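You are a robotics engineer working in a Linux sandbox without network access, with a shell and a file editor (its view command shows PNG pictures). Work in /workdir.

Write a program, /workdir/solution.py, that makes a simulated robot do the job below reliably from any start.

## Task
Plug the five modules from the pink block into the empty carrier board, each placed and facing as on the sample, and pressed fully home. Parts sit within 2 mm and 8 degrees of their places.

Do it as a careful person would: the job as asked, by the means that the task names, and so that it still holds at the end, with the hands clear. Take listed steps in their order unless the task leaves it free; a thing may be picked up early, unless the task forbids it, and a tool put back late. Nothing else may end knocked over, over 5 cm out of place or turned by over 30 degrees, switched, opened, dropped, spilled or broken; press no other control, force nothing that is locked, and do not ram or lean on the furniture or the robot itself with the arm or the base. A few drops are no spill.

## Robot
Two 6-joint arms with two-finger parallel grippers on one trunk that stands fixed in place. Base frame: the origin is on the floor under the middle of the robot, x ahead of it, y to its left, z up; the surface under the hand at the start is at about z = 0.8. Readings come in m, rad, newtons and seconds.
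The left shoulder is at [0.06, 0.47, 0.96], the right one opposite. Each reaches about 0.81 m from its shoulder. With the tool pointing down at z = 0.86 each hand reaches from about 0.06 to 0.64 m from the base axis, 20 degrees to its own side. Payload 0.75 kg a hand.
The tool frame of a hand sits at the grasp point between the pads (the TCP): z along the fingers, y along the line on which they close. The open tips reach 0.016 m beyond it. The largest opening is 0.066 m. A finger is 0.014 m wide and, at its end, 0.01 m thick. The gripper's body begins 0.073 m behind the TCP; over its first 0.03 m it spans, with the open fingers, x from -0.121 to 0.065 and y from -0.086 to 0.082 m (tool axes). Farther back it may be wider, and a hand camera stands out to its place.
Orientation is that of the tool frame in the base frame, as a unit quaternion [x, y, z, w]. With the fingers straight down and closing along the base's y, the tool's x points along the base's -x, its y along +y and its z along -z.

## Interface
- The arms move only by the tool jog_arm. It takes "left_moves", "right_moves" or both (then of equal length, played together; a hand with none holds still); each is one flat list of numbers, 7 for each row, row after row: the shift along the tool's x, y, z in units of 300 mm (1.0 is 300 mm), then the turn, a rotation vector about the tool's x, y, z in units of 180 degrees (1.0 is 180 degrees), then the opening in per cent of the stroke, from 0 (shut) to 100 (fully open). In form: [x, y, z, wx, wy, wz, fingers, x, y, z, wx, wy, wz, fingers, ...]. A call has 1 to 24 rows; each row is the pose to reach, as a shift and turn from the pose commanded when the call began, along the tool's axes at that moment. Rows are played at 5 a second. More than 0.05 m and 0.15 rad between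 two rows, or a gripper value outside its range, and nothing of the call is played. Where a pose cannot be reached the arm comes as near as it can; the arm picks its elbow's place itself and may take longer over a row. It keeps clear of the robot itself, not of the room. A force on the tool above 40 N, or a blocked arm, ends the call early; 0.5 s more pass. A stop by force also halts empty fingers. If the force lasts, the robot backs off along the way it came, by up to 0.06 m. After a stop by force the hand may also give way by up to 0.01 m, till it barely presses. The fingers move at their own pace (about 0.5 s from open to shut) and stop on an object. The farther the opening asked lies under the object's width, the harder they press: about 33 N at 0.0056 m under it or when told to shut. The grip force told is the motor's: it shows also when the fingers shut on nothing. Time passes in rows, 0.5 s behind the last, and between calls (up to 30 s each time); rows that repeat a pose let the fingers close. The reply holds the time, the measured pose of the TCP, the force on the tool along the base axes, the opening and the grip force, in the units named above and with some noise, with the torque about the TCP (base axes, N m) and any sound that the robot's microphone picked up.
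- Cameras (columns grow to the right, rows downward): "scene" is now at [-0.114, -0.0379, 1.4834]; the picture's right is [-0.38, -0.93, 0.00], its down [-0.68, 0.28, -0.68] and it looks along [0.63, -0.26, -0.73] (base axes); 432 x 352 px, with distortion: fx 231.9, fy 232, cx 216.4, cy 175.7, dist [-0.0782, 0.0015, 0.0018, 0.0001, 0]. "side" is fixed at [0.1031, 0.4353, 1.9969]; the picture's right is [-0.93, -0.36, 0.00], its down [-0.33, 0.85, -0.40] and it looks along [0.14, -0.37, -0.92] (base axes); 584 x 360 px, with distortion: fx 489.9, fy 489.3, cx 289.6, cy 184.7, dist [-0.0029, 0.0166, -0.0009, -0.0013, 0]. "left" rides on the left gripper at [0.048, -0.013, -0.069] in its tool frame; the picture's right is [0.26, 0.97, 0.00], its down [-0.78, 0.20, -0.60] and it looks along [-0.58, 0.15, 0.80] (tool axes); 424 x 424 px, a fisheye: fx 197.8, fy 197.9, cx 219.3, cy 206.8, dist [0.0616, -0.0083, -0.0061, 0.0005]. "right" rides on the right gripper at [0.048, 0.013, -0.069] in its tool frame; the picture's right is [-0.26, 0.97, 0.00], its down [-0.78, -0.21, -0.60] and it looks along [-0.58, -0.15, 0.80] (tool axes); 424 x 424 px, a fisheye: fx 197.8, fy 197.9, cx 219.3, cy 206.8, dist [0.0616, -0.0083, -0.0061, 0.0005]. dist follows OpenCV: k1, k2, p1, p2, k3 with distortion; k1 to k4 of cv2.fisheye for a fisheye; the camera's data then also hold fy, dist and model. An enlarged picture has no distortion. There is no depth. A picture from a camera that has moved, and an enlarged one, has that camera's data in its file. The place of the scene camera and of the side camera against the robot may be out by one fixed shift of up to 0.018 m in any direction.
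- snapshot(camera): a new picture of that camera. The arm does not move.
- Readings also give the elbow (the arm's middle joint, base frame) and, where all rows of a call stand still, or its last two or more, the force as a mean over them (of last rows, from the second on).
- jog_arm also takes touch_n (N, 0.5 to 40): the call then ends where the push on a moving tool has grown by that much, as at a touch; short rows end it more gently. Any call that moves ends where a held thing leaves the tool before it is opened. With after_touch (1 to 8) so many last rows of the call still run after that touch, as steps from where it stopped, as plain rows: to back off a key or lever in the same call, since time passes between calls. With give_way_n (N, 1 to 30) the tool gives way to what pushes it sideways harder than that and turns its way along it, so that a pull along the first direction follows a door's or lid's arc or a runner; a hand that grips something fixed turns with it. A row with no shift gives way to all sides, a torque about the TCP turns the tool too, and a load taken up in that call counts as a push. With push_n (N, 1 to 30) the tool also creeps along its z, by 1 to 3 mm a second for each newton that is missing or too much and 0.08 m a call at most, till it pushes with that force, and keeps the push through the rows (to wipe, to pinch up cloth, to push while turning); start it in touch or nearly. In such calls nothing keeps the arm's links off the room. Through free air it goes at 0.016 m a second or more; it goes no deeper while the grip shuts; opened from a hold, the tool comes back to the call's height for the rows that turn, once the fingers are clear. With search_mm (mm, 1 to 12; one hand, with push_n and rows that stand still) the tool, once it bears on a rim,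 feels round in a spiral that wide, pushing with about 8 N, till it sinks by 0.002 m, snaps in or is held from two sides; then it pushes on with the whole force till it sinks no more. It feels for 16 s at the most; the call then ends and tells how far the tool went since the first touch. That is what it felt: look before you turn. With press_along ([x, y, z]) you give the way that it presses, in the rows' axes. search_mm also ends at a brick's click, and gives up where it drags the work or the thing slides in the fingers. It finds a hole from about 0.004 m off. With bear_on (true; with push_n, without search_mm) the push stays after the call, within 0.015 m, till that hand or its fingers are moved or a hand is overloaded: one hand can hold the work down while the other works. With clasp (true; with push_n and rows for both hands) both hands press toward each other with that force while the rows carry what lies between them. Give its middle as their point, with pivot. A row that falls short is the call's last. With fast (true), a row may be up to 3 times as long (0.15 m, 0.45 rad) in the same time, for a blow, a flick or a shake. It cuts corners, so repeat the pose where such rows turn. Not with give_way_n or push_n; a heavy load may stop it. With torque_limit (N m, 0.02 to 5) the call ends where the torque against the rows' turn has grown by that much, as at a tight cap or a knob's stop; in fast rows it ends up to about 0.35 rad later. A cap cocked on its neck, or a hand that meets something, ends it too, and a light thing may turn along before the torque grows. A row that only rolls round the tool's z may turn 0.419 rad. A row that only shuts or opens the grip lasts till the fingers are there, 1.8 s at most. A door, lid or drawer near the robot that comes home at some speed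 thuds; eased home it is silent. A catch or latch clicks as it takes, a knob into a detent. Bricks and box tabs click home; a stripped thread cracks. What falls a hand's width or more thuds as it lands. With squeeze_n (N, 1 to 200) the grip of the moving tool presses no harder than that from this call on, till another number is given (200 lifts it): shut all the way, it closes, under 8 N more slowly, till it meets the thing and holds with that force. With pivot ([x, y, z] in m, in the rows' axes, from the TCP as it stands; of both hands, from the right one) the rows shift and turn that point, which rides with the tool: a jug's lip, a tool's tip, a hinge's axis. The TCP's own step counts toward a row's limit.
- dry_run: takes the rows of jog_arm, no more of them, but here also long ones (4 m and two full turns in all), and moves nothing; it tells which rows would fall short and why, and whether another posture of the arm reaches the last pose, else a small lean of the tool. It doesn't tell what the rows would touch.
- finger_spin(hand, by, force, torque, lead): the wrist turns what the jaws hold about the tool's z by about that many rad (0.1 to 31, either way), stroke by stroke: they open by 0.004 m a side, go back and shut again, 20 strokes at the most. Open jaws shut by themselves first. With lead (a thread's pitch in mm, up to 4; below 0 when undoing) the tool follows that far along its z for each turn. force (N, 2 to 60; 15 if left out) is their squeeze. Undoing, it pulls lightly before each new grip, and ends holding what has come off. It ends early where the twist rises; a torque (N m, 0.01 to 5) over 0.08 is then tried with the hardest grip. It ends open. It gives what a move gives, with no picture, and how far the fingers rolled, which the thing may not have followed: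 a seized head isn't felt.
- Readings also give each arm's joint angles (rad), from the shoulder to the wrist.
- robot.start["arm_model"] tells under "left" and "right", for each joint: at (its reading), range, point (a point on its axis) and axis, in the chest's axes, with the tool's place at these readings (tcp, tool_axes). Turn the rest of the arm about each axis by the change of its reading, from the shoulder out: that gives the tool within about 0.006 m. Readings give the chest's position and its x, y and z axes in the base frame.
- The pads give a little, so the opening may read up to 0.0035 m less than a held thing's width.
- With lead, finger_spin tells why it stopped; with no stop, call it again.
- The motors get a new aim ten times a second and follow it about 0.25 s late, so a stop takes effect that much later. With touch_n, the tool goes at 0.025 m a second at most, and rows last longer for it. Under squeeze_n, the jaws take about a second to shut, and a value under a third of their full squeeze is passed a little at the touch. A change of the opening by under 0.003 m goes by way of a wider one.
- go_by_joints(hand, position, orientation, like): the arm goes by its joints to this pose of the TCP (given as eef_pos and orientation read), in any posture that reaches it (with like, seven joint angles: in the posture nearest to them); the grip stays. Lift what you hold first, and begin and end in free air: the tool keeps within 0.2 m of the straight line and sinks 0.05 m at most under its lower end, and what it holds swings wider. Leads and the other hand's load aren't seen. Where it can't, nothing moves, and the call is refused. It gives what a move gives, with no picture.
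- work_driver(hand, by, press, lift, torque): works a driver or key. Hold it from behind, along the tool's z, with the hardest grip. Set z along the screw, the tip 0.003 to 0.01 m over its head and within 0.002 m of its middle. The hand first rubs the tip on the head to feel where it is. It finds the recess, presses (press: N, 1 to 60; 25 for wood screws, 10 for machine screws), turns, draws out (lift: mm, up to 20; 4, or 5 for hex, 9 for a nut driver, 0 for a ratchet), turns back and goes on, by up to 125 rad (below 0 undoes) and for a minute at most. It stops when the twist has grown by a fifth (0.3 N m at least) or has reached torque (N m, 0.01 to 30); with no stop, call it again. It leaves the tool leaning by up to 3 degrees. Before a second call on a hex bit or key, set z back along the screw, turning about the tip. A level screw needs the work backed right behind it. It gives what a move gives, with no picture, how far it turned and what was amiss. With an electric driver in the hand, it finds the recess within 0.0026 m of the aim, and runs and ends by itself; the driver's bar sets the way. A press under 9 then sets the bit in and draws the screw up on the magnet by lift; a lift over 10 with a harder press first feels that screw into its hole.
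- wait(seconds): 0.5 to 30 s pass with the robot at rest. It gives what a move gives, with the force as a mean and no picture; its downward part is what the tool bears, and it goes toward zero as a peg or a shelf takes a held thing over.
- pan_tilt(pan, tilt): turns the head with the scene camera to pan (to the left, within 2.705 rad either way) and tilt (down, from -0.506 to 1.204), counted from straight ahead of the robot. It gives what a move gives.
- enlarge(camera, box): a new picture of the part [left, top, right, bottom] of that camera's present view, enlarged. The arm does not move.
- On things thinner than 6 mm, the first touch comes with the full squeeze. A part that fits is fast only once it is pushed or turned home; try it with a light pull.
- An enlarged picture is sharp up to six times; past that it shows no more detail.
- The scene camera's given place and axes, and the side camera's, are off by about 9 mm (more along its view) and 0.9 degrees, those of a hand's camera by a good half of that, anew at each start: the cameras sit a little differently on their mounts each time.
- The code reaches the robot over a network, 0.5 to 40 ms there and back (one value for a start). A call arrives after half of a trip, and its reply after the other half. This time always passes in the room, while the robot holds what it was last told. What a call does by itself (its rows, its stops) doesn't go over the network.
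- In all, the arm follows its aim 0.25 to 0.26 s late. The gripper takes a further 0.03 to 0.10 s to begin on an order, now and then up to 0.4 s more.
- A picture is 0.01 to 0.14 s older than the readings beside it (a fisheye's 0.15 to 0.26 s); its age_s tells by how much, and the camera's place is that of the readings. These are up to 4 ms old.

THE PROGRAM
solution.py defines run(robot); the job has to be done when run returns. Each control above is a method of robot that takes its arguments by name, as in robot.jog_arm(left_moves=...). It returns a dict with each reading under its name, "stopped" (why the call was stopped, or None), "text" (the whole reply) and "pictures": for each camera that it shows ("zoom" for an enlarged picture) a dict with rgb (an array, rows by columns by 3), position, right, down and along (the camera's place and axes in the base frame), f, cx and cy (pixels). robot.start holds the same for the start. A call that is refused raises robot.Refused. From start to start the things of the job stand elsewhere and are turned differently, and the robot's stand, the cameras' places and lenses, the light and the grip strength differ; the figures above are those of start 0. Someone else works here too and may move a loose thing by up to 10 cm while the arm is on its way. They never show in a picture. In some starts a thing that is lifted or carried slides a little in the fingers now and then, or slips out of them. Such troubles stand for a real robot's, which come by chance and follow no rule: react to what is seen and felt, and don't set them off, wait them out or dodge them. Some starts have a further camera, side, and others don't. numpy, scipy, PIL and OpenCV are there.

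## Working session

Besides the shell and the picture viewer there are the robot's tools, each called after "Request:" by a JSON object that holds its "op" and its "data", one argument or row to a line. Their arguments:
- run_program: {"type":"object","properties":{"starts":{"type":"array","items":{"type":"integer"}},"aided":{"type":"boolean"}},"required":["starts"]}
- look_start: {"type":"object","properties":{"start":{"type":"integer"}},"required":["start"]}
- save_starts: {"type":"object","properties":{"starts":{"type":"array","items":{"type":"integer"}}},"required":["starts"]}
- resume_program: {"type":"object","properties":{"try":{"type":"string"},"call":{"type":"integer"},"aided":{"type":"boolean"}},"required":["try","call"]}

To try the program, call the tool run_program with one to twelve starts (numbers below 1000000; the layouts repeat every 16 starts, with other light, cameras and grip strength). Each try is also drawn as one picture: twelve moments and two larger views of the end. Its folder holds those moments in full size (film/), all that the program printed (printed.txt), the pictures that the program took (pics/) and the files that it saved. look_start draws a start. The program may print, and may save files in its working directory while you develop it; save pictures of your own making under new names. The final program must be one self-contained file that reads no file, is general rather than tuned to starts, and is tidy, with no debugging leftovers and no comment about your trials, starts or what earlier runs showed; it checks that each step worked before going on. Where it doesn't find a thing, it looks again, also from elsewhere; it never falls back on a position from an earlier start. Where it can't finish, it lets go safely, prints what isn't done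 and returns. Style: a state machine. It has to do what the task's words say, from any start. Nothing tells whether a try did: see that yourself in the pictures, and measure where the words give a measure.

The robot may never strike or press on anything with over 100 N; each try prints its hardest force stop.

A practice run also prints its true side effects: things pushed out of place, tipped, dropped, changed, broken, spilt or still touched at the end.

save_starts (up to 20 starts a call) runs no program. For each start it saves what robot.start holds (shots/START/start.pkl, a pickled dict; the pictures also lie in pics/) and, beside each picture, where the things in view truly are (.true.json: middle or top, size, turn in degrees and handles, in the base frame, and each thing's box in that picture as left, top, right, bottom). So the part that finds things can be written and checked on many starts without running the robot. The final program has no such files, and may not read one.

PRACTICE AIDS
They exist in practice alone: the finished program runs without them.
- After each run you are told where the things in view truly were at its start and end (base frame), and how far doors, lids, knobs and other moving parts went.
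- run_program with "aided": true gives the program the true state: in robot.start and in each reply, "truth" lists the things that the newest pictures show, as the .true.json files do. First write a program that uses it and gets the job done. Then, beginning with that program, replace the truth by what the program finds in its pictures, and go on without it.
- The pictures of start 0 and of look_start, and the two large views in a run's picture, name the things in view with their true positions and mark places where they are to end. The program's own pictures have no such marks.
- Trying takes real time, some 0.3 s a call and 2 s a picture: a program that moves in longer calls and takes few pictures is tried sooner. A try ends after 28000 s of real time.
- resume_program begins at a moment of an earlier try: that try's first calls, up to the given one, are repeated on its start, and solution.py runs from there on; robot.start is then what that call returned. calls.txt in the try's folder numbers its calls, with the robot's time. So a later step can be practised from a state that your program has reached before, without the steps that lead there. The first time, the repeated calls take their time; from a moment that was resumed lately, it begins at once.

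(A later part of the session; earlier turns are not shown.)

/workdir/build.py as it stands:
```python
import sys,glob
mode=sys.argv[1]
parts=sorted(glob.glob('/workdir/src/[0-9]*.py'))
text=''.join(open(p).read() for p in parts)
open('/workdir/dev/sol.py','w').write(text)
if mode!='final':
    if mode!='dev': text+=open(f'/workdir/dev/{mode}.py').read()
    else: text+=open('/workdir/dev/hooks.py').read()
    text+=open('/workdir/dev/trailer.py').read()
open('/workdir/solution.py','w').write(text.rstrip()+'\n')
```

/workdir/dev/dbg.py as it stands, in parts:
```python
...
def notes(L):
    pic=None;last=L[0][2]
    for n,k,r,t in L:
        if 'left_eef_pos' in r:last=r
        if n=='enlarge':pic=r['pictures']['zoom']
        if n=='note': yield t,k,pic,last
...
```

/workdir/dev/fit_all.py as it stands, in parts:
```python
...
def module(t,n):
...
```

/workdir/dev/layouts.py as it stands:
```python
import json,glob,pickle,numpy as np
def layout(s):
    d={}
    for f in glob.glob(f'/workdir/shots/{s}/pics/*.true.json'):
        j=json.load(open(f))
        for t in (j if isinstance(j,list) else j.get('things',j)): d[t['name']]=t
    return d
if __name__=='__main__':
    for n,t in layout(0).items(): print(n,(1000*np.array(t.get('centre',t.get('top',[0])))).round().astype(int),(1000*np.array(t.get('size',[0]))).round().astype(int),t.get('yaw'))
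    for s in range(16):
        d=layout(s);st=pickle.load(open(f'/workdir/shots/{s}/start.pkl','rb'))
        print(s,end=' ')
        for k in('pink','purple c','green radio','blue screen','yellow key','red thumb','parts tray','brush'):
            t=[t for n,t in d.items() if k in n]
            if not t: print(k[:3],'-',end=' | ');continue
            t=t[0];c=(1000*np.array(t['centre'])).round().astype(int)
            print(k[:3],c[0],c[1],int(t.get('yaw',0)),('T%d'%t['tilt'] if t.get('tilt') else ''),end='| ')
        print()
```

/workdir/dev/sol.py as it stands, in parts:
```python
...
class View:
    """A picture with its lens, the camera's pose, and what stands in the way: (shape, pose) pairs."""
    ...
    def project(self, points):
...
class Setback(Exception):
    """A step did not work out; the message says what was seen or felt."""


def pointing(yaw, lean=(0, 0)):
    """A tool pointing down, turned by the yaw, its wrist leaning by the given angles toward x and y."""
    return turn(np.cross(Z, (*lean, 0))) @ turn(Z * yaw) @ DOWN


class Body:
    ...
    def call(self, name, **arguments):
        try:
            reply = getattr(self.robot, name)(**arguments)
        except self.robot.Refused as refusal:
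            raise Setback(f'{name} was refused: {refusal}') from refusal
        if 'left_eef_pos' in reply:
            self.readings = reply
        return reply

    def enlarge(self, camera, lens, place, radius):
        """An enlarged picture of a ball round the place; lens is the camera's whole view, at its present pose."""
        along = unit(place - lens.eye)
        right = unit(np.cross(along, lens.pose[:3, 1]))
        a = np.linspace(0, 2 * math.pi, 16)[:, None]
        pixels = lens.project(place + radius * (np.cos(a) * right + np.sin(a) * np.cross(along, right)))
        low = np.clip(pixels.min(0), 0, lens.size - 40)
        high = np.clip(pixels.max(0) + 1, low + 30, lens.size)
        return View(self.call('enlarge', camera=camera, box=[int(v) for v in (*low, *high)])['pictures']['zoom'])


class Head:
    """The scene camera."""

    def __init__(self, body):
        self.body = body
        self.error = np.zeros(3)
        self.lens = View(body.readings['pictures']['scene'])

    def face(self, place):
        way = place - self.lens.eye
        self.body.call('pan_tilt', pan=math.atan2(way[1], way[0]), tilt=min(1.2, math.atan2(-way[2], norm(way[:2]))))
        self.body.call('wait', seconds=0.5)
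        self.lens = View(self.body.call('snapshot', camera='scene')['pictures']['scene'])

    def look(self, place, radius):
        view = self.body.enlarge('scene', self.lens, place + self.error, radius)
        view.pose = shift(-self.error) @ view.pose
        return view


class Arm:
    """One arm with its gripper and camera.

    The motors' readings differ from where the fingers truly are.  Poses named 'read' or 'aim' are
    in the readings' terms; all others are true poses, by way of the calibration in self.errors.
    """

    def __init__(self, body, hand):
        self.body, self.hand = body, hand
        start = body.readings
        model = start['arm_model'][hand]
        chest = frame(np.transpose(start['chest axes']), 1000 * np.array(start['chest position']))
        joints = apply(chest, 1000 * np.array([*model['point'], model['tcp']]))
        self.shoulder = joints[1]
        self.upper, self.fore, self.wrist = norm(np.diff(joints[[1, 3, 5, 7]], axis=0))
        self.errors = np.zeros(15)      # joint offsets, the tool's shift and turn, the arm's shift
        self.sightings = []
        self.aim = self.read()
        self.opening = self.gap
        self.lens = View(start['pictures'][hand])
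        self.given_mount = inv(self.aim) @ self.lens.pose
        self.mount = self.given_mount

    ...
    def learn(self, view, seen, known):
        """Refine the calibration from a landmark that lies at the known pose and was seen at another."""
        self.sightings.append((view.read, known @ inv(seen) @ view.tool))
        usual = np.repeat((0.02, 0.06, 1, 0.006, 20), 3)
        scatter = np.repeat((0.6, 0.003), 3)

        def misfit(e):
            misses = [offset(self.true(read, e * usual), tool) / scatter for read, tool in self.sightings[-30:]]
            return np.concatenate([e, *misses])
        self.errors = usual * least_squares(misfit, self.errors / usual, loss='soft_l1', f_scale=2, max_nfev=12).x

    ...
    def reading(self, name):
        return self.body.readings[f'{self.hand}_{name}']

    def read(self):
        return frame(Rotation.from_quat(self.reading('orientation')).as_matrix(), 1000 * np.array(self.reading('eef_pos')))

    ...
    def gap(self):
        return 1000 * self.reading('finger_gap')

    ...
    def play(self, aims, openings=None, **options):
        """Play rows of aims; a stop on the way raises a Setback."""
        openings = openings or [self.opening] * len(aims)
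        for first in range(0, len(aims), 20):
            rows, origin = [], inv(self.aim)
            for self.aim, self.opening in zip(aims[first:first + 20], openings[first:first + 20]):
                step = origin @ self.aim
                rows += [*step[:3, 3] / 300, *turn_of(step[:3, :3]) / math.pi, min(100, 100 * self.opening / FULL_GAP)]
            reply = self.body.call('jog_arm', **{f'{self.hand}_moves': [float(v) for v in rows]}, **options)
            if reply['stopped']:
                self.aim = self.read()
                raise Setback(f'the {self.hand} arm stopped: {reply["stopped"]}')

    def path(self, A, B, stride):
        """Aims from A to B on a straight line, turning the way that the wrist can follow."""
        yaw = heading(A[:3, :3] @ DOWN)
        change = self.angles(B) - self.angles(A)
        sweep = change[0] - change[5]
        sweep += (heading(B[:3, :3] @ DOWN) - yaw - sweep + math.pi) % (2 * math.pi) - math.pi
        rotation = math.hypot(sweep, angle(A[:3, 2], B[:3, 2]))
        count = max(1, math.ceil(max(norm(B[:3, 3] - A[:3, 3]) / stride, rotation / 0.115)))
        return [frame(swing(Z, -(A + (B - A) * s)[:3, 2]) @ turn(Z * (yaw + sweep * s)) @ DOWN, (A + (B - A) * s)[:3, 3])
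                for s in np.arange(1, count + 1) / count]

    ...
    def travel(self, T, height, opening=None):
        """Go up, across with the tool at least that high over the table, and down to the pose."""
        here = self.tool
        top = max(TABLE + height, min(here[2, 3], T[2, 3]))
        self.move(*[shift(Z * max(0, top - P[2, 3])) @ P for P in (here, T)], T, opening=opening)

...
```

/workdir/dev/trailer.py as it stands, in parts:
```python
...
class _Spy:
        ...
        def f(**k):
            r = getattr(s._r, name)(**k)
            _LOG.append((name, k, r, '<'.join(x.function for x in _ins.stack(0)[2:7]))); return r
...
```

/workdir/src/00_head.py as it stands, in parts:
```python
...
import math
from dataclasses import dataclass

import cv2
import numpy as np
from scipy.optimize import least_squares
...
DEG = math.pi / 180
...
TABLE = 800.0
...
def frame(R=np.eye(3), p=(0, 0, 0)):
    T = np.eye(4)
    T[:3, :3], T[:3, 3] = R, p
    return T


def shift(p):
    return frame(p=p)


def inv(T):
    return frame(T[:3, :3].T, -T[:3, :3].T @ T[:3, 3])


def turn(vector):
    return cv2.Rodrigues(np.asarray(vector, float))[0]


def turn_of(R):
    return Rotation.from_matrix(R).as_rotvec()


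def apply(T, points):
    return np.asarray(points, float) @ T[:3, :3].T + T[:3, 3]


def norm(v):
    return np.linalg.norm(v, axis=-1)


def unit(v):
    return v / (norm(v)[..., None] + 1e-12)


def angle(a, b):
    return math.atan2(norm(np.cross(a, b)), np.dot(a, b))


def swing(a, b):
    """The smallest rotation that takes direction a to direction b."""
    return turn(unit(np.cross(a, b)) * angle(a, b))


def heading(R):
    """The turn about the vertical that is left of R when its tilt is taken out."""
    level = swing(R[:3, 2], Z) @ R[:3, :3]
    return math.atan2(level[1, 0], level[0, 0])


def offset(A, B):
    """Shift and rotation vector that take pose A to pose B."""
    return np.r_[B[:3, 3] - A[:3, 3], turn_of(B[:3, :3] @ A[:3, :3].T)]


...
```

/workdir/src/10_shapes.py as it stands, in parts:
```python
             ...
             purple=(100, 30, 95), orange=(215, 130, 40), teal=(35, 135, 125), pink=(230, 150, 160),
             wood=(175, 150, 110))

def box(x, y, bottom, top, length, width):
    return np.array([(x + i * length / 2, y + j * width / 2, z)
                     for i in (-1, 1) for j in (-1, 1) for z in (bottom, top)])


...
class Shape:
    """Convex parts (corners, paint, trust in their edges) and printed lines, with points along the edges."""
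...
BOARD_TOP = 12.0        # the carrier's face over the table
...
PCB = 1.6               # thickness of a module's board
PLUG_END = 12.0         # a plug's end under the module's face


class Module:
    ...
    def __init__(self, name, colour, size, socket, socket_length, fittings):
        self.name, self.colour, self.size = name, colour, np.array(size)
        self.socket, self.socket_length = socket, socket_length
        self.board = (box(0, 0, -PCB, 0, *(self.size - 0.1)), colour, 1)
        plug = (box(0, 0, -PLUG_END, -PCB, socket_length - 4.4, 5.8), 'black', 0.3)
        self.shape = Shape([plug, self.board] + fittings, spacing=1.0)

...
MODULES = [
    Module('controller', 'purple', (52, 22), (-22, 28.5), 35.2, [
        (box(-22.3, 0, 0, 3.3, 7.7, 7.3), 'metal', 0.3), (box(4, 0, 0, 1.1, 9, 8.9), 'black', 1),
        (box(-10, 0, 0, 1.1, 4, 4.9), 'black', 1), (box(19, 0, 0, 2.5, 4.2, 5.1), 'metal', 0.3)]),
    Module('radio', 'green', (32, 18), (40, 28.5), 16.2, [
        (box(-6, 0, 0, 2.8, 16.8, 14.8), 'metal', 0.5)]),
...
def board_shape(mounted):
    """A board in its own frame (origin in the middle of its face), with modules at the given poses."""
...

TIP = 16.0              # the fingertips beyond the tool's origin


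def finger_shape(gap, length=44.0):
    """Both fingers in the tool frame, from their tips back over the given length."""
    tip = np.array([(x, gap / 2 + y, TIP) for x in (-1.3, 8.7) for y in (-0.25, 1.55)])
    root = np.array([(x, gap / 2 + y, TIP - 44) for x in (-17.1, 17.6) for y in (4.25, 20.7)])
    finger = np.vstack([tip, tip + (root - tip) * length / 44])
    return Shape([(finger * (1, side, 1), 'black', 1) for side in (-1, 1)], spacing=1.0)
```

View /workdir/v/t.png

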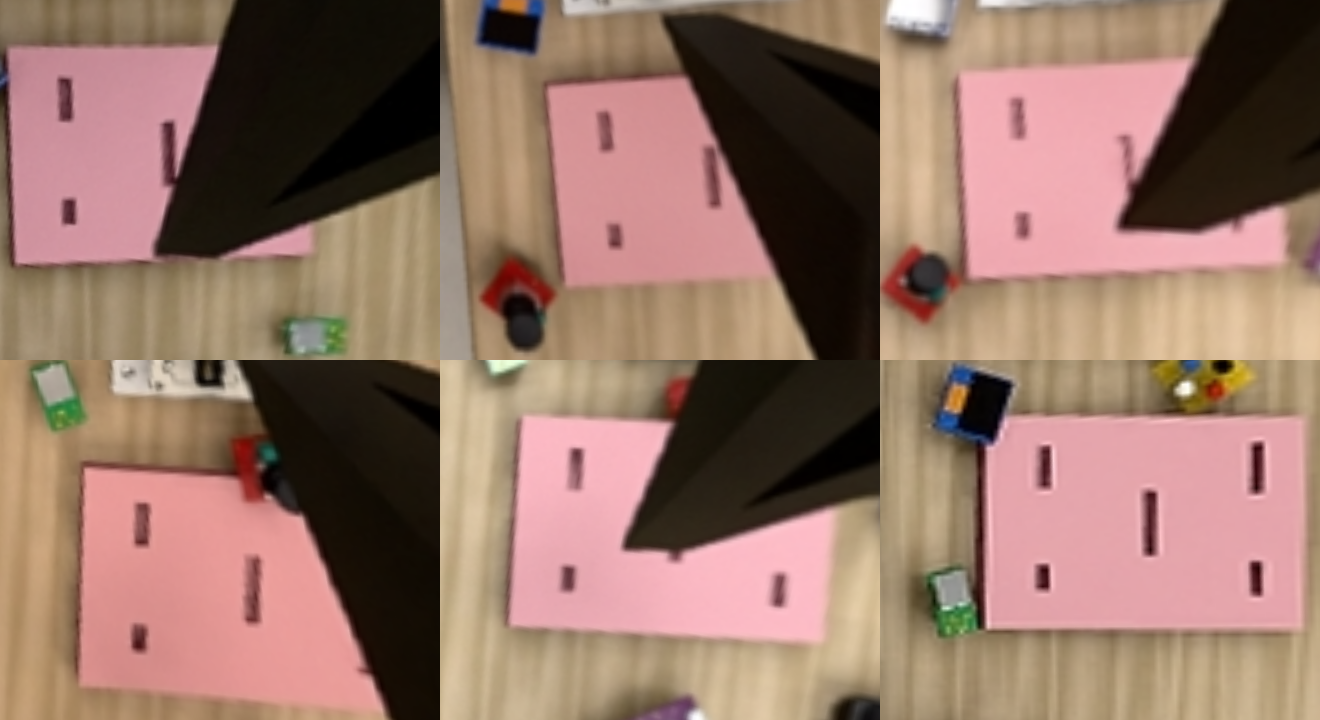

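```bash
cd /workdir && python3 - <<'E'
import re
p='src/10_shapes.py';s=open(p).read()
s=s.replace("""             wood=(175, 150, 110))""","""             slot=(90, 40, 50), wood=(175, 150, 110))""")
s=s.replace("""TIP = 16.0              # the fingertips beyond the tool's origin
""","""BOARD = board_shape({})
SAMPLE = board_shape({module: module.seat() for module in MODULES})
SAMPLE_SPACE = Shape([(box(0, 2, -BOARD_TOP, 40, 140, 130), 'white', 1)], spacing=20)
BLOCK_TOP = 9.0
BLOCK = Shape([(box(0, 0, -BLOCK_TOP, 0, 104, 156), 'pink', 1), (box(0, 0, 0, 0.1, 32, 6.5), 'slot', 0.5)]
              + [(box(x, y, 0, 0.1, 19, 6.5), 'slot', 0) for x in (-26, 26) for y in (-52, 52)], spacing=2.0)
TIP = 16.0              # the ends of the pads beyond the tool's origin
""")
s=s.replace('''    """Both fingers in the tool frame, from their tips back over the given length."""
    tip = np.array([(x, gap / 2 + y, TIP) for x in (-1.3, 8.7) for y in (-0.25, 1.55)])
    root = np.array([(x, gap / 2 + y, TIP - 44) for''','''    """Both fingers as they look, in the tool frame, from their tips back over the given length."""
    tip = np.array([(x, gap / 2 + y, 14.6) for x in (-1.3, 8.7) for y in (-0.25, 1.55)])
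    root = np.array([(x, gap / 2 + y, -29.4) for''')
open(p,'w').write(s)
E
cat > src/30_arm.py <<'E'

# ---------------------------------------------------------------- the robot

DOWN = np.diag([-1.0, 1.0, -1.0])
FLANGE = np.array([[0.0, 0.0, 1.0], [0.0, 1.0, 0.0], [-1.0, 0.0, 0.0]])
FULL_GAP = 66.1
GRIPPER_BODY = np.array([(x, side * y, z) for side in (-1, 0, 1) for x, y, z in [
    (-110, 25, -95), (-121, 25, -119), (-70, 25, -80), (66, 25, -80), (55, 25, -68), (-25, 86, -73), (25, 86, -73)]], float)
JOINT_LOW = np.array([-2.9, -2.6, 0.42, -1.7, 0.35, -2.9])
JOINT_HIGH = np.array([2.9, -0.1, 2.6, 1.7, 2.1, 2.9])
JOINT_EASE = np.array([0.1, 0.1, 0.4, 0.2, 0.15, 0.1])      # the distance from a limit at which a joint works well
LEAD_DOWN, LEAD_UP = 0.012, -0.02                           # the shoulder moves only when its aim leads by this much
FEEDBACK = np.array([0.7, 0.7, 0.5, 0.4, 0.3, 0.5])         # the share of each joint's lag made up for in a step


class Setback(Exception):
    """A step did not work out; the message says what was seen or felt."""


def pointing(yaw, lean=(0, 0)):
    """A tool pointing down, turned by the yaw, its wrist leaning by the given angles toward x and y."""
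    return turn(np.cross(Z, (*lean, 0))) @ turn(Z * yaw) @ DOWN


class Body:
    """The robot's calls, its newest readings and the sounds it has heard."""

    def __init__(self, robot):
        self.robot, self.readings, self.sounds = robot, robot.start, []

    def call(self, name, **arguments):
        try:
            reply = getattr(self.robot, name)(**arguments)
        except self.robot.Refused as refusal:
            raise Setback(f'{name} was refused: {refusal}') from refusal
        if 'left_eef_pos' in reply:
            self.readings = reply
        if reply.get('heard'):
            self.sounds.append(str(reply['heard']))
        return reply

    def enlarge(self, camera, lens, place, radius):
        """An enlarged picture of a ball round the place; lens is the camera's whole view, at its present pose."""
        along = unit(place - lens.eye)
        right = unit(np.cross(along, lens.pose[:3, 1]))
        a = np.linspace(0, 2 * math.pi, 16)[:, None]
        pixels = lens.project(place + radius * (np.cos(a) * right + np.sin(a) * np.cross(along, right)))
        low = np.clip(pixels.min(0), 0, lens.size - 40)
        high = np.clip(pixels.max(0) + 1, low + 30, lens.size)
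        return View(self.call('enlarge', camera=camera, box=[int(v) for v in (*low, *high)])['pictures']['zoom'])


class Head:
    """The scene camera."""

    def __init__(self, body):
        self.body = body
        self.lens = View(body.readings['pictures']['scene'])

    def face(self, place):
        way = place - self.lens.eye
        self.body.call('pan_tilt', pan=math.atan2(way[1], way[0]), tilt=min(1.2, math.atan2(-way[2], norm(way[:2]))))
        self.body.call('wait', seconds=0.5)
        self.lens = View(self.body.call('snapshot', camera='scene')['pictures']['scene'])

    def look(self, place, radius):
        return self.body.enlarge('scene', self.lens, place, radius)


class Arm:
    """One arm with its gripper and camera.

    The motors' readings differ from where the fingers truly are.  Poses named 'read' or 'aim' are
    in the readings' terms; all others are true poses, by way of the calibration in self.errors.
    """

    def __init__(self, body, hand):
        self.body, self.hand = body, hand
        start = body.readings
        model = start['arm_model'][hand]
        chest = frame(np.transpose(start['chest axes']), 1000 * np.array(start['chest position']))
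        joints = apply(chest, 1000 * np.array([*model['point'], model['tcp']]))
        self.shoulder = joints[1]
        self.side = np.sign(self.shoulder[1])
        self.upper, self.fore, self.wrist = norm(np.diff(joints[[1, 3, 5, 7]], axis=0))
        self.errors = np.zeros(15)      # joint offsets, the tool's shift and turn, the arm's shift
        self.sightings = []
        self.aim = self.read()
        self.wanted = None              # the joint angles that the last steering step was to reach
        self.opening = self.gap
        self.lens = View(start['pictures'][hand])
        self.given_mount = inv(self.aim) @ self.lens.pose
        self.mount = self.given_mount

    # -- kinematics

    def chain(self, a):
        upper = turn(Z * a[0]) @ turn(Y * a[1])
        fore = upper @ turn(Y * a[2])
        hand = fore @ turn(X * a[3]) @ turn(Y * a[4]) @ turn(X * a[5])
        reach = self.upper * upper[:, 0] + self.fore * fore[:, 0] + self.wrist * hand[:, 0]
        return frame(hand @ FLANGE, self.shoulder + reach)

    def angles(self, T):
        """The joint angles for a pose, or for each of a stack of poses."""
        x, y, z = np.moveaxis(T[..., :3, 3] - self.wrist * T[..., :3, 2] - self.shoulder, -1, 0)
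        cosine = (x * x + y * y + z * z - self.upper**2 - self.fore**2) / (2 * self.upper * self.fore)
        bend = np.arccos(np.clip(cosine, -1, math.cos(0.3)))
        waist = np.arctan2(y, x)
        shoulder = -np.arctan2(z, np.hypot(x, y)) - np.arctan2(self.fore * np.sin(bend), self.upper + self.fore * np.cos(bend))
        slope = shoulder + bend
        along = np.stack([np.cos(waist) * np.cos(slope), np.sin(waist) * np.cos(slope), -np.sin(slope)], -1)
        across = np.stack([-np.sin(waist), np.cos(waist), 0 * waist], -1)
        R = np.stack([along, across, np.cross(along, across)], -2) @ T[..., :3, :3] @ FLANGE.T
        return np.stack([waist, shoulder, bend, np.arctan2(R[..., 1, 0], -R[..., 2, 0]),
                         np.arccos(np.clip(R[..., 0, 0], -1, 1)), np.arctan2(R[..., 0, 1], R[..., 0, 2])], -1)

    def true(self, read, errors=None):
        e = self.errors if errors is None else errors
        return shift(e[12:]) @ self.chain(self.angles(read) + e[:6]) @ frame(turn(e[9:12]), e[6:9])

    def joints_for(self, T):
        e = self.errors
        return self.angles(shift(-e[12:]) @ T @ inv(frame(turn(e[9:12]), e[6:9]))) - e[:6]

    def ease(self, T):
        """How well the arm reaches the pose: below 0 not at all, from 1 on with ease."""
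        a = self.joints_for(T)
        return (np.minimum(a - JOINT_LOW, JOINT_HIGH - a) / JOINT_EASE).min(-1)

    def learn(self, view, seen, known):
        """Refine the calibration from a landmark that lies at the known pose and was seen at another."""
        self.sightings.append((self.angles(view.read), known @ inv(seen) @ view.tool))
        usual = np.repeat((0.02, 0.06, 1, 0.006, 20), 3)
        scatter = np.repeat((0.6, 0.003), 3)

        def misfit(x):
            e = x * usual
            before, after = shift(e[12:]), frame(turn(e[9:12]), e[6:9])
            return np.concatenate([x, *(offset(before @ self.chain(a + e[:6]) @ after, tool) / scatter
                                        for a, tool in self.sightings)])
        self.errors = usual * least_squares(misfit, self.errors / usual, loss='soft_l1', f_scale=2, max_nfev=12).x

    # -- readings

    def reading(self, name):
        return self.body.readings[f'{self.hand}_{name}']

    def read(self):
        return frame(Rotation.from_quat(self.reading('orientation')).as_matrix(), 1000 * np.array(self.reading('eef_pos')))

    @property
    def tool(self):
        return self.true(self.read())

    @property
    def gap(self):
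        return 1000 * self.reading('finger_gap')

    @property
    def push(self):
        """The upward force on the tool, with the joints' friction in it."""
        return self.reading('force')[2]

    def look(self, place, radius):
        self.lens.pose = self.tool @ self.mount
        view = self.body.enlarge(self.hand, self.lens, place, radius)
        view.read = view.pose @ inv(self.given_mount)
        view.tool = self.true(view.read)
        view.pose = view.tool @ self.mount
        view.screens = [(finger_shape(self.gap, 75), view.tool)]
        return view

    def viewpoints(self, place, distances):
        """Poses in reach from which the camera sees the place between the open fingers, nearest first."""
        outward = unit((place - self.shoulder)[:2])
        eye, poses = self.mount[:3, 3], []
        for distance, through, lean, yaw in itertools.product(distances, (28, -10), (0, 15, 30), range(0, 360, 30)):
            R = pointing(yaw * DEG, -outward * lean * DEG)
            sight = unit((through, 0, TIP) - eye)
            if (R @ sight)[2] < -0.6:
                poses.append(frame(R, place - R @ (eye + distance * sight)))
        return [T for T in poses if T[2, 3] > TABLE + 90 and apply(T, GRIPPER_BODY)[:, 2].min() > TABLE + 110
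                and T[0, 3] > 200 and self.ease(shift(Z * 30) @ T) > 0.6]

    # -- motion

    def play(self, aims, opening=None, **options):
        """Play rows of aims; a stop on the way raises a Setback."""
        self.opening = self.opening if opening is None else min(opening, FULL_GAP)
        for first in range(0, len(aims), 24):
            rows, origin = [], inv(self.aim)
            for aim in aims[first:first + 24]:
                step = origin @ aim
                rows += [*step[:3, 3] / 300, *turn_of(step[:3, :3]) / math.pi, 100 * (self.opening / FULL_GAP)]
            reply = self.body.call('jog_arm', **{f'{self.hand}_moves': [float(v) for v in rows]}, **options)
            self.aim = aim
            if reply['stopped']:
                self.aim, self.wanted = self.read(), None
                raise Setback(f'the {self.hand} arm stopped: {reply["stopped"]}')

    def path(self, A, B, stride=25):
        """Aims from A to B on a straight line, turning the way that the wrist can follow."""
        yaw = heading(A[:3, :3] @ DOWN)
        change = self.angles(B) - self.angles(A)
        sweep = change[0] - change[5]
        sweep += (heading(B[:3, :3] @ DOWN) - yaw - sweep + math.pi) % (2 * math.pi) - math.pi
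        rotation = math.hypot(sweep, angle(A[:3, 2], B[:3, 2]))
        count = max(1, math.ceil(max(norm(B[:3, 3] - A[:3, 3]) / stride, rotation / 0.11)))
        return [frame(swing(Z, -(A + (B - A) * s)[:3, 2]) @ turn(Z * (yaw + sweep * s)) @ DOWN, (A + (B - A) * s)[:3, 3])
                for s in np.arange(1, count + 1) / count]

    def move(self, *poses, opening=None):
        """Go through the poses on straight lines, with the shoulder's aim leading the way it turns."""
        track = [self.read()]
        for T in poses:
            track += self.path(track[-1], self.chain(self.joints_for(T)))
        joints = self.angles(np.array(track))
        turning = np.diff(joints[:, 1])
        joints[:, 1] += np.where(np.r_[turning[0], turning] > 0, LEAD_DOWN, LEAD_UP)
        aims = [self.aim]
        for a in joints:
            aims += self.path(aims[-1], self.chain(a), 47) if len(aims) == 1 else [self.chain(a)]
        self.wanted = None
        self.play(aims[1:] + aims[-1:], opening)

    def travel(self, T, height, opening=None):
        """Go up, across with the tool at least that high over the table, and down to the pose."""
        here = self.tool
        top = max(TABLE + height, min(here[2, 3], T[2, 3]))
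        corners = [shift(Z * (top - P[2, 3])) @ P for P in (here, T) if P[2, 3] < top - 3]
        self.move(*corners, T, opening=opening)

    def park(self):
        T = frame(pointing(0), (330, self.side * 450, TABLE + 240))
        if norm(offset(self.tool, T)[:3]) > 60:
            self.travel(T, 130)

    def steer(self, T):
        """One short step toward the pose; each joint's aim leads by what friction has lately held back."""
        now, wanted = self.angles(self.read()), self.joints_for(T)
        last = now if self.wanted is None else self.wanted
        lead = self.angles(self.aim) - last + FEEDBACK * (last - now)
        if wanted[1] > now[1] + 0.002:
            lead[1] = max(lead[1], LEAD_DOWN)
        self.wanted = wanted
        self.play(self.path(self.aim, self.chain(wanted + lead), 12))

    def lower(self, T, step):
        """Steer down the vertical through the pose until there or held up; gives the height that is left."""
        height, stalls = self.tool[2, 3] - T[2, 3], 0
        while height > 0.6 and stalls < 3:
            stride = min(step if not stalls else 2.0, height)
            self.steer(shift(Z * (height - stride)) @ T)
            before, height = height, self.tool[2, 3] - T[2, 3]
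            stalls = stalls + 1 if before - height < max(0.3, 0.2 * stride) else 0
        return height

    def centre(self, T, within):
        """Steer until the tool is that near the vertical through the pose; tells whether it got there."""
        for _ in range(6):
            miss = offset(self.tool, T)
            if norm(miss[:2]) < within and norm(miss[3:]) < 1.2 * DEG:
                return True
            self.steer(shift(Z * max(0, -miss[2] - 0.3) - Z * max(0, miss[2])) @ T)
        return False

    def grip(self, opening):
        self.play([self.aim] * 3, opening)

    def relax(self):
        """Stop pressing on whatever the tool touches."""
        self.wanted = None
        self.play(self.path(self.aim, self.read()))
E
cat > src/40_plan.py <<'E'

# ---------------------------------------------------------------- the bench and the choice of moves

class Bench:
    """What is known of the things on the table."""

    def __init__(self):
        self.carrier = self.sample = self.block = None
        self.facing = {}        # module: its turn on the sample
        self.loose = {}         # module: its pose
        self.mounted = {}       # module: its pose on the carrier

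    def seat(self, module):
        return self.carrier @ module.seat(self.facing[module])

    def things(self, but=None):
        """(shape, pose) of all that has been found."""
        things = [(BOARD, self.carrier), (SAMPLE_SPACE, self.sample), (BLOCK, self.block)]
        return [thing for thing in things if thing[1] is not None] + self.modules(but)

    def modules(self, but=None):
        poses = {**self.loose, **{module: self.carrier @ pose for module, pose in self.mounted.items()}}
        return [(module.shape, pose) for module, pose in poses.items() if module is not but]


class Relief:
    """The heights of the given things on a 1 mm grid over the table."""

    CORNER, SIZE = np.array([0, -800]), np.array([1000, 1600])

    def __init__(self, things):
        heights = np.full(self.SIZE, TABLE, np.float32)
        parts = [apply(pose, part[0]) for shape, pose in things for part in shape.parts]
        for corners in sorted(parts, key=lambda corners: corners[:, 2].max()):
            cells = (corners[:, :2] - self.CORNER)[:, ::-1].round().astype(np.int32)
            cv2.fillConvexPoly(heights, cv2.convexHull(cells), corners[:, 2].max())
        self.widened = {0: heights}

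    def at(self, points, room=0):
        """The greatest height within that much room of each point."""
        if room not in self.widened:
            disc = cv2.getStructuringElement(cv2.MORPH_ELLIPSE if room < 10 else cv2.MORPH_RECT, (2 * room + 1,) * 2)
            self.widened[room] = cv2.dilate(self.widened[0], disc)
        cells = np.clip((points[..., :2] - self.CORNER).round().astype(int), 0, self.SIZE - 1)
        return self.widened[room][cells[..., 0], cells[..., 1]]

    def clearance(self, points, room):
        return (points[..., 2] - self.at(points, room)).min(-1)


# Points on one finger: x, y outward from its inner face, z.  The pad is swept in closing; then comes the flared part.
PAD = [(x, y, TIP) for x in (-7, -2.3, 2.3, 7) for y in (0, 5, 10)] + [(x, y, TIP - 8) for x in (-7, 7) for y in (0, 10)]
FLARE = [(x * width, y, z) for x in (-1, 1) for width, depth, z in ((10, 11, -4), (14, 16, -17), (18, 21, -30), (20, 28, -50))
         for y in (3, depth)]
FINGER = np.array(PAD + FLARE, float)
GRASP = np.dtype([('pose', float, (4, 4)), ('width', float), ('room', float), ('cost', float), ('plain', bool)])


def grasps_of(module):
    """Ways to hold the module's board by two opposite edges: the tool's pose in the module's frame, and more."""
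    grasps = []
    for quarter, pitch in itertools.product(range(4), range(-180, 180, 6)):
        level = pointing(quarter * math.pi / 2)
        R = level @ turn(Y * pitch * DEG)
        for (depth, shallow), (slide, aside), (room, tight) in itertools.product(
                ((5.5, 0), (2.5, 1.5)), ((0, 0), (-5, 1.2), (5, 1.2)), ((5, 0), (3, 1))):
            pose = frame(R, slide * level[:, 0] - Z * PCB / 2 - (TIP - depth) * R[:, 2])
            cost = shallow + aside + tight
            grasps.append((pose, module.size[1 - quarter % 2], room, cost + quarter % 2, cost == 0))
    return np.array(grasps, GRASP)


@dataclass
class Move:
    """One module to be taken by one arm, either to its seat or to a rest on the pink block."""
    cost: float
    module: Module
    arm: Arm
    grasp: np.void
    rest: np.ndarray = None     # the pose of setting down in the block's frame; None for the seat


class Planner:
    """Chooses for one module the arm, the grasp and, where no grasp reaches both ends, a rest in between."""

    RELAY = 5.0             # the cost of setting a module down and taking it anew

    def __init__(self, bench, arms, module, failures):
        self.bench, self.arms, self.module, self.failures = bench, arms, module, failures
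        self.relief = Relief(bench.things(but=module))
        self.grasps = grasps_of(module)

    def effort(self, arm, poses, grasps):
        """For each pose of the module and each grasp: how hard it is for the arm to be there."""
        tools = poses[:, None] @ grasps['pose']
        lean = np.arccos(np.clip(-tools[..., 2, 2], -1, 1))
        cost = np.full(lean.shape, np.inf)
        index = np.nonzero(lean < 56 * DEG)
        ease = np.minimum(arm.ease(tools[index]), arm.ease(shift(Z * 35) @ tools[index]))
        index, ease = tuple(i[ease > 0] for i in index), ease[ease > 0]
        tools, grasps = tools[index], grasps[index[1]]
        finger = np.tile(FINGER, (len(tools), 1, 1))
        finger[..., 1] += grasps['width'][:, None] / 2 + grasps['room'][:, None] * (FINGER[:, 1] > 0)
        fingers, body = (points @ tools[:, :3, :3].transpose(0, 2, 1) + tools[:, None, :3, 3]
                         for points in (np.concatenate([finger, finger * (1, -1, 1)], 1), GRIPPER_BODY))
        touching = -0.5 - self.relief.clearance(fingers, 1)
        cost[index] = ((lean[index] / (20 * DEG))**2 + 5 * np.clip(1 - ease, 0, 1)**2
                       + 1.5 * np.clip(1 - self.relief.clearance(fingers, 3) / 2, 0, 1)
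                       + np.where(touching > 0, 15 + 5 * touching, 0)
                       + 4 * np.clip((TABLE + 45 - body[..., 2].min(-1)) / 25, 0, 1)
                       + np.where(self.relief.clearance(body, 15) < 6, np.inf, 0))
        for hand, failed in self.failures:
            alike = (norm(tools[:, :3, 3] - failed[:3, 3]) < 15) & (tools[:, :3, 0] @ failed[:3, 0] > 0.97)
            cost[index] += 3 * alike * (hand == arm.hand)
        return cost

    @cached_property
    def rests(self):
        """Poses to set the module down in, in the block's frame; how it then lies; and what each costs up to the seat."""
        shape, block = self.module.shape, self.bench.block
        propped = math.atan2(PLUG_END - PCB, self.module.size[1] / 2 - PLUG_WIDTH / 2)
        tilts = [(0 * X, 0 * X, 0)]
        for side in (-1, 1):
            tilts += [(side * X * propped, side * X * propped, 0.5), (side * Y * 15 * DEG, 0 * X, 3),
                      (side * X * 78 * DEG, side * X * propped, 4)]
        spots = [np.array([x, y, 0.0]) for x in (-30, 0, 30) for y in (-26, 26)]
        spots = [spot for spot in spots if self.relief.at(apply(block, spot), 36) < block[2, 3] + 1]
        released, lying, risk = [], [], []
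        for spot, yaw, (before, after, cost) in itertools.product(spots, range(0, 360, 20), tilts):
            for poses, tilt in ((released, before), (lying, after)):
                R = turn(Z * yaw * DEG) @ turn(tilt)
                poses.append(frame(R, spot + Z * shape.height(R) - R @ shape.middle))
            risk.append(cost + self.RELAY)
        released, lying = np.reshape(released, (-1, 4, 4)), np.reshape(lying, (-1, 4, 4))
        plain = self.grasps[self.grasps['plain']]
        taking, leaving, seating = (np.hstack([self.effort(arm, poses, plain) for arm in self.arms]) for poses in
                                    (block @ lying, block @ released, self.bench.seat(self.module)[None]))
        taking += np.tile(plain['cost'], len(self.arms))
        onward = seating
        for _ in range(3):
            remaining = risk + (taking + onward).min(1)
            onward = np.minimum(seating, (leaving + remaining[:, None]).min(0, initial=np.inf))
        return released, remaining

    def best(self, arm, grasps, taking):
        """The best move with one of these grasps, given what it costs to take the module with each."""
        seating = taking + self.effort(arm, self.bench.seat(self.module)[None], grasps)[0]
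        move = Move(seating.min(), self.module, arm, grasps[seating.argmin()])
        if move.cost > taking.min() + self.RELAY + 1:
            rests, remaining = self.rests
            chosen = np.flatnonzero(taking < taking.min() + 12)
            chosen = chosen[np.argsort(taking[chosen])[:300]]
            costs = taking[chosen] + self.effort(arm, self.bench.block @ rests, grasps[chosen]) + remaining[:, None]
            if costs.min(initial=np.inf) < move.cost:
                rest, grasp = np.unravel_index(costs.argmin(), costs.shape)
                move = Move(costs.min(), self.module, arm, grasps[chosen[grasp]], rests[rest])
        return move

    def moves(self, bias=lambda arm, grasps: 0):
        """The best move of each arm for the module as it lies."""
        pose = self.bench.loose[self.module][None]
        return [self.best(arm, self.grasps, self.grasps['cost'] + bias(arm, self.grasps) + self.effort(arm, pose, self.grasps)[0])
                for arm in self.arms]
E
python3 - <<'E'
p='/workdir/src/00_head.py';s=open(p).read()
s=s.replace("from dataclasses import dataclass\n","from dataclasses import dataclass\nfrom enum import Enum\nfrom functools import cached_property\n");open(p,'w').write(s)
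p='/workdir/src/10_shapes.py';s=open(p).read()
s=s.replace("PLUG_END = 12.0         # a plug's end under the module's face\n","PLUG_END = 12.0         # a plug's end under the module's face\nPLUG_WIDTH = 5.8\n").replace("socket_length - 4.4, 5.8)","socket_length - 4.4, PLUG_WIDTH)");open(p,'w').write(s)
E
python3 build.py final; cat > dev/tp.py <<'E'
from dbg import *
from layouts import layout
import sys
def bench_of(s):
    d=layout(s);b=Bench();c=1000*np.array(d['pink antistatic block']['centre']);R=turn(-Z*np.pi/2)
    if s==13:c[0]=428
    if s==15:c[:2]=378,-16
    b.carrier=frame(R,(c[0]-6,c[1]+146,812));b.sample=shift((0,170,0))@b.carrier
    t=d['pink antistatic block'];b.block=frame(turn(Z*t['yaw']*DEG),(*1000*np.array(t['centre'][:2]),809))
    for m in MODULES:
        t=[t for n,t in d.items() if m.name in n and 'module' in n][0];b.facing[m]=0
        R=turn(Z*t['yaw']*DEG)@turn(X*t.get('tilt',0)*DEG);z=1000*t['foot_top_z'][0]+m.shape.height(R)
        b.loose[m]=frame(R,np.array([*1000*np.array(t['centre'][:2]),z])-R@m.shape.middle)
    return b
def describe(mv,b):
    G=mv.grasp['pose'];P=b.loose[mv.module];Q=b.seat(mv.module) if mv.rest is None else b.block@mv.rest
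    ax='Y' if abs(G[1,1])>.5 else 'X';f=lambda T:'%d/%.2f'%(angle(T[:3,2],-Z)/DEG*np.sign(T[2,0]+1e-6),mv.arm.joints_for(T)[2])
    return '%s %s%s c%.1f g%.1f %s>%s %s'%(mv.module.colour[:3],mv.arm.hand[0].upper(),ax,mv.cost,mv.grasp['cost'],f(P@G),f(Q@G),'' if mv.rest is None else 'REST%d'%(angle(mv.rest[:3,2],Z)/DEG))
if __name__=='__main__':
  for s in (map(int,sys.argv[1:]) if sys.argv[1:] else range(16)):
    class R:start=pickle.load(open(f'/workdir/shots/{s}/start.pkl','rb'))
    body=Body(R);arms=[Arm(body,h) for h in('left','right')];b=bench_of(s);out=[];t0=time.time()
    for k in range(12):
        if not b.loose:break
        mv=min((mv for m in b.loose for mv in Planner(b,arms,m,[]).moves()),key=lambda mv:mv.cost)
        out.append(describe(mv,b))
        if not np.isfinite(mv.cost):break
        if mv.rest is None: del b.loose[mv.module];b.mounted[mv.module]=mv.module.seat()
        else:
            P=b.block@mv.rest
            if 10<angle(P[:3,2],Z)/DEG<20:P=frame(turn(Z*heading(P)),(*P[:2,3],821))
            b.loose[mv.module]=P
    print(s,'%.0fs'%(time.time()-t0),' | '.join(out),flush=True)
E
cd dev; python3 tp.py
```

```text
0 51s yel RY c1.7 g0.0 18/0.82>18/1.00  | blu LY c3.0 g1.5 0/0.96>0/1.24  | gre RY c5.5 g2.2 18/1.47>18/0.78  | red RY c5.7 g0.0 29/1.28>29/0.67  | pur RY c5.7 g0.0 0/1.76>0/1.03 REST0 | pur LY c0.7 g0.0 -12/0.90>-12/1.34 
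1 39s pur LY c0.0 g0.0 0/0.87>0/1.69  | red LY c0.7 g0.0 -12/0.90>-12/1.77  | gre LX c1.0 g1.0 0/1.15>0/1.49  | blu LY c3.0 g1.5 0/1.58>0/1.76  | yel LX c82.9 g3.7 -26/1.34>12/1.18 REST0 | yel LY c0.0 g0.0 0/1.32>0/1.61 
2 58s gre LX c1.0 g1.0 0/1.41>0/1.10  | blu LY c2.5 g1.5 -6/0.94>-6/1.52  | yel RY c2.9 g0.0 24/1.64>24/0.82  | red RY c5.2 g0.0 -6/1.58>-6/0.88 REST0 | red LY c0.0 g0.0 0/0.89>0/1.60  | pur RY c6.2 g0.0 12/0.74>11/0.93 REST0 | pur LY c0.0 g0.0 0/0.89>0/1.36 
3 2s yel RY c0.0 g0.0 0/1.92>0/1.17  | red RY c0.5 g0.0 6/2.06>6/0.77  | pur RY c0.7 g0.0 11/0.90>12/0.85  | gre RX c1.0 g1.0 0/0.99>0/0.95  | blu RY c1.4 g0.0 6/0.76>6/1.05 
4 37s blu LX c6.2 g3.7 -12/0.91>-12/1.05  | pur RX c9.7 g1.0 -12/1.70>-12/0.90 REST0 | pur LY c3.0 g0.0 -24/0.81>-24/1.04  | red LY c11.7 g1.5 -36/0.51>-36/1.46  | gre RX c11.9 g1.0 -12/0.74>-12/0.90 REST0 | gre LY c4.7 g0.0 -24/0.81>-24/0.77  | yel RY c16.6 g0.0 -36/0.75>-36/0.66 REST0 | yel LY c3.3 g0.0 -24/0.75>-24/1.02 
5 43s yel LY c0.0 g0.0 0/1.36>0/1.18  | red LY c0.0 g0.0 0/0.91>0/1.57  | blu LY c0.0 g0.0 0/0.86>0/1.39  | pur RY c3.8 g0.0 24/1.67>24/0.70  | gre RY c6.9 g0.0 -12/0.82>-12/1.26 REST0 | gre LX c1.2 g1.0 6/0.88>6/0.97 
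6 21s pur RY c2.4 g0.0 18/1.65>18/0.71  | blu RX c3.8 g2.0 -6/1.56>-6/0.80  | gre RY c5.1 g1.5 0/1.51>0/0.68  | red RY c7.4 g0.0 -12/0.85>-12/1.12 REST0 | red RY c1.6 g0.0 18/1.52>18/0.84  | yel LY c15.3 g1.2 -24/1.04>-39/0.68 REST14 | yel RY c0.0 g0.0 0/1.29>0/0.97 
7 16s yel RY c0.0 g0.0 0/1.91>0/0.90  | blu RY c0.7 g0.0 12/1.78>12/0.89  | pur LY c1.8 g1.0 6/0.77>6/0.77  | red RY c2.2 g0.0 -18/1.05>-18/0.73  | gre LY c9.5 g0.0 -18/0.72>-18/0.72 REST0 | gre RX c1.7 g1.0 -6/1.17>-6/0.75 
8 63s blu LY c0.0 g0.0 0/1.02>0/1.05  | gre RY c6.4 g0.0 29/2.02>29/0.74  | red RY c6.7 g0.0 0/1.50>0/0.81 REST0 | red LY c1.6 g0.0 -18/0.87>-18/1.48  | pur RY c7.7 g0.0 -12/0.76>-12/0.85 REST0 | pur LY c1.7 g0.0 -18/0.81>-18/1.21  | yel LY c8.9 g0.0 -17/0.75>-18/0.82 REST0 | yel RY c1.9 g0.0 18/0.86>18/0.77 
9 51s gre RY c6.4 g0.0 29/1.12>29/0.74  | blu RY c9.8 g1.5 0/1.28>0/0.80 REST0 | blu LY c1.6 g0.0 -18/0.87>-18/1.33  | yel LX c11.6 g1.0 -24/0.84>-24/0.83 REST0 | yel LY c2.7 g0.0 -18/0.68>-18/1.15  | pur RY c18.1 g0.0 -36/0.47>-36/0.87 REST0 | pur LY c1.7 g0.0 -18/0.81>-18/1.21  | red RX c20.4 g1.0 11/0.99>-12/0.97 REST78 | red RX c15.9 g1.0 35/0.91>-42/1.52 REST0 | red LY c1.6 g0.0 -18/0.86>-18/0.95 
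10 43s pur LY c0.0 g0.0 0/0.84>0/1.36  | blu LY c0.9 g0.0 12/0.79>12/1.27  | gre LX c2.4 g2.2 -6/1.10>-6/1.21  | yel RY c2.9 g0.0 24/0.99>24/0.82  | red RY c6.5 g0.0 -12/0.71>-12/0.99 REST0 | red LY c0.0 g0.0 0/0.90>0/1.60 
11 18s gre LX c1.1 g1.0 0/1.38>0/0.82  | blu LY c1.1 g0.0 -11/0.75>-12/1.37  | pur LY c3.8 g0.0 24/0.76>24/0.71  | yel LY c5.4 g0.0 -29/0.68>-29/1.43  | red LX c15.7 g3.2 -36/0.50>-36/1.86 
12 39s blu LY c0.0 g0.0 0/1.33>0/1.76  | yel LY c0.0 g0.0 0/1.22>0/1.61  | gre LY c1.9 g0.0 0/1.71>0/1.49  | pur LX c3.1 g1.0 -18/0.73>-18/1.89  | red LX c6.5 g3.5 0/1.31>0/1.90 
13 27s pur LY c0.0 g0.0 0/0.92>0/1.15  | gre LX c1.0 g1.0 0/1.09>0/0.86  | yel RY c5.1 g0.0 30/1.44>29/0.72  | blu LX c10.5 g2.5 12/0.98>12/0.82 REST0 | blu LY c0.7 g0.0 12/0.85>12/1.08  | red RY c15.4 g0.0 -36/0.54>-36/0.92 REST0 | red LY c0.6 g0.0 -6/0.75>-6/1.50 
14 38s gre LX c1.8 g1.0 -12/1.05>-12/0.81  | yel LY c4.9 g0.0 -29/0.73>-29/1.32  | red LX c5.6 g2.5 -18/0.86>-18/1.48  | pur RY c6.7 g0.0 0/1.33>0/0.81 REST0 | pur LY c1.6 g0.0 -18/0.85>-18/1.21  | blu RY c11.7 g0.0 -29/0.72>-29/0.87 REST0 | blu LY c1.7 g0.0 -18/0.81>-18/1.33 
Still running in the background as job /tmp/bash_jobs.1000/aa471c04d141 (pid 2350).
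```

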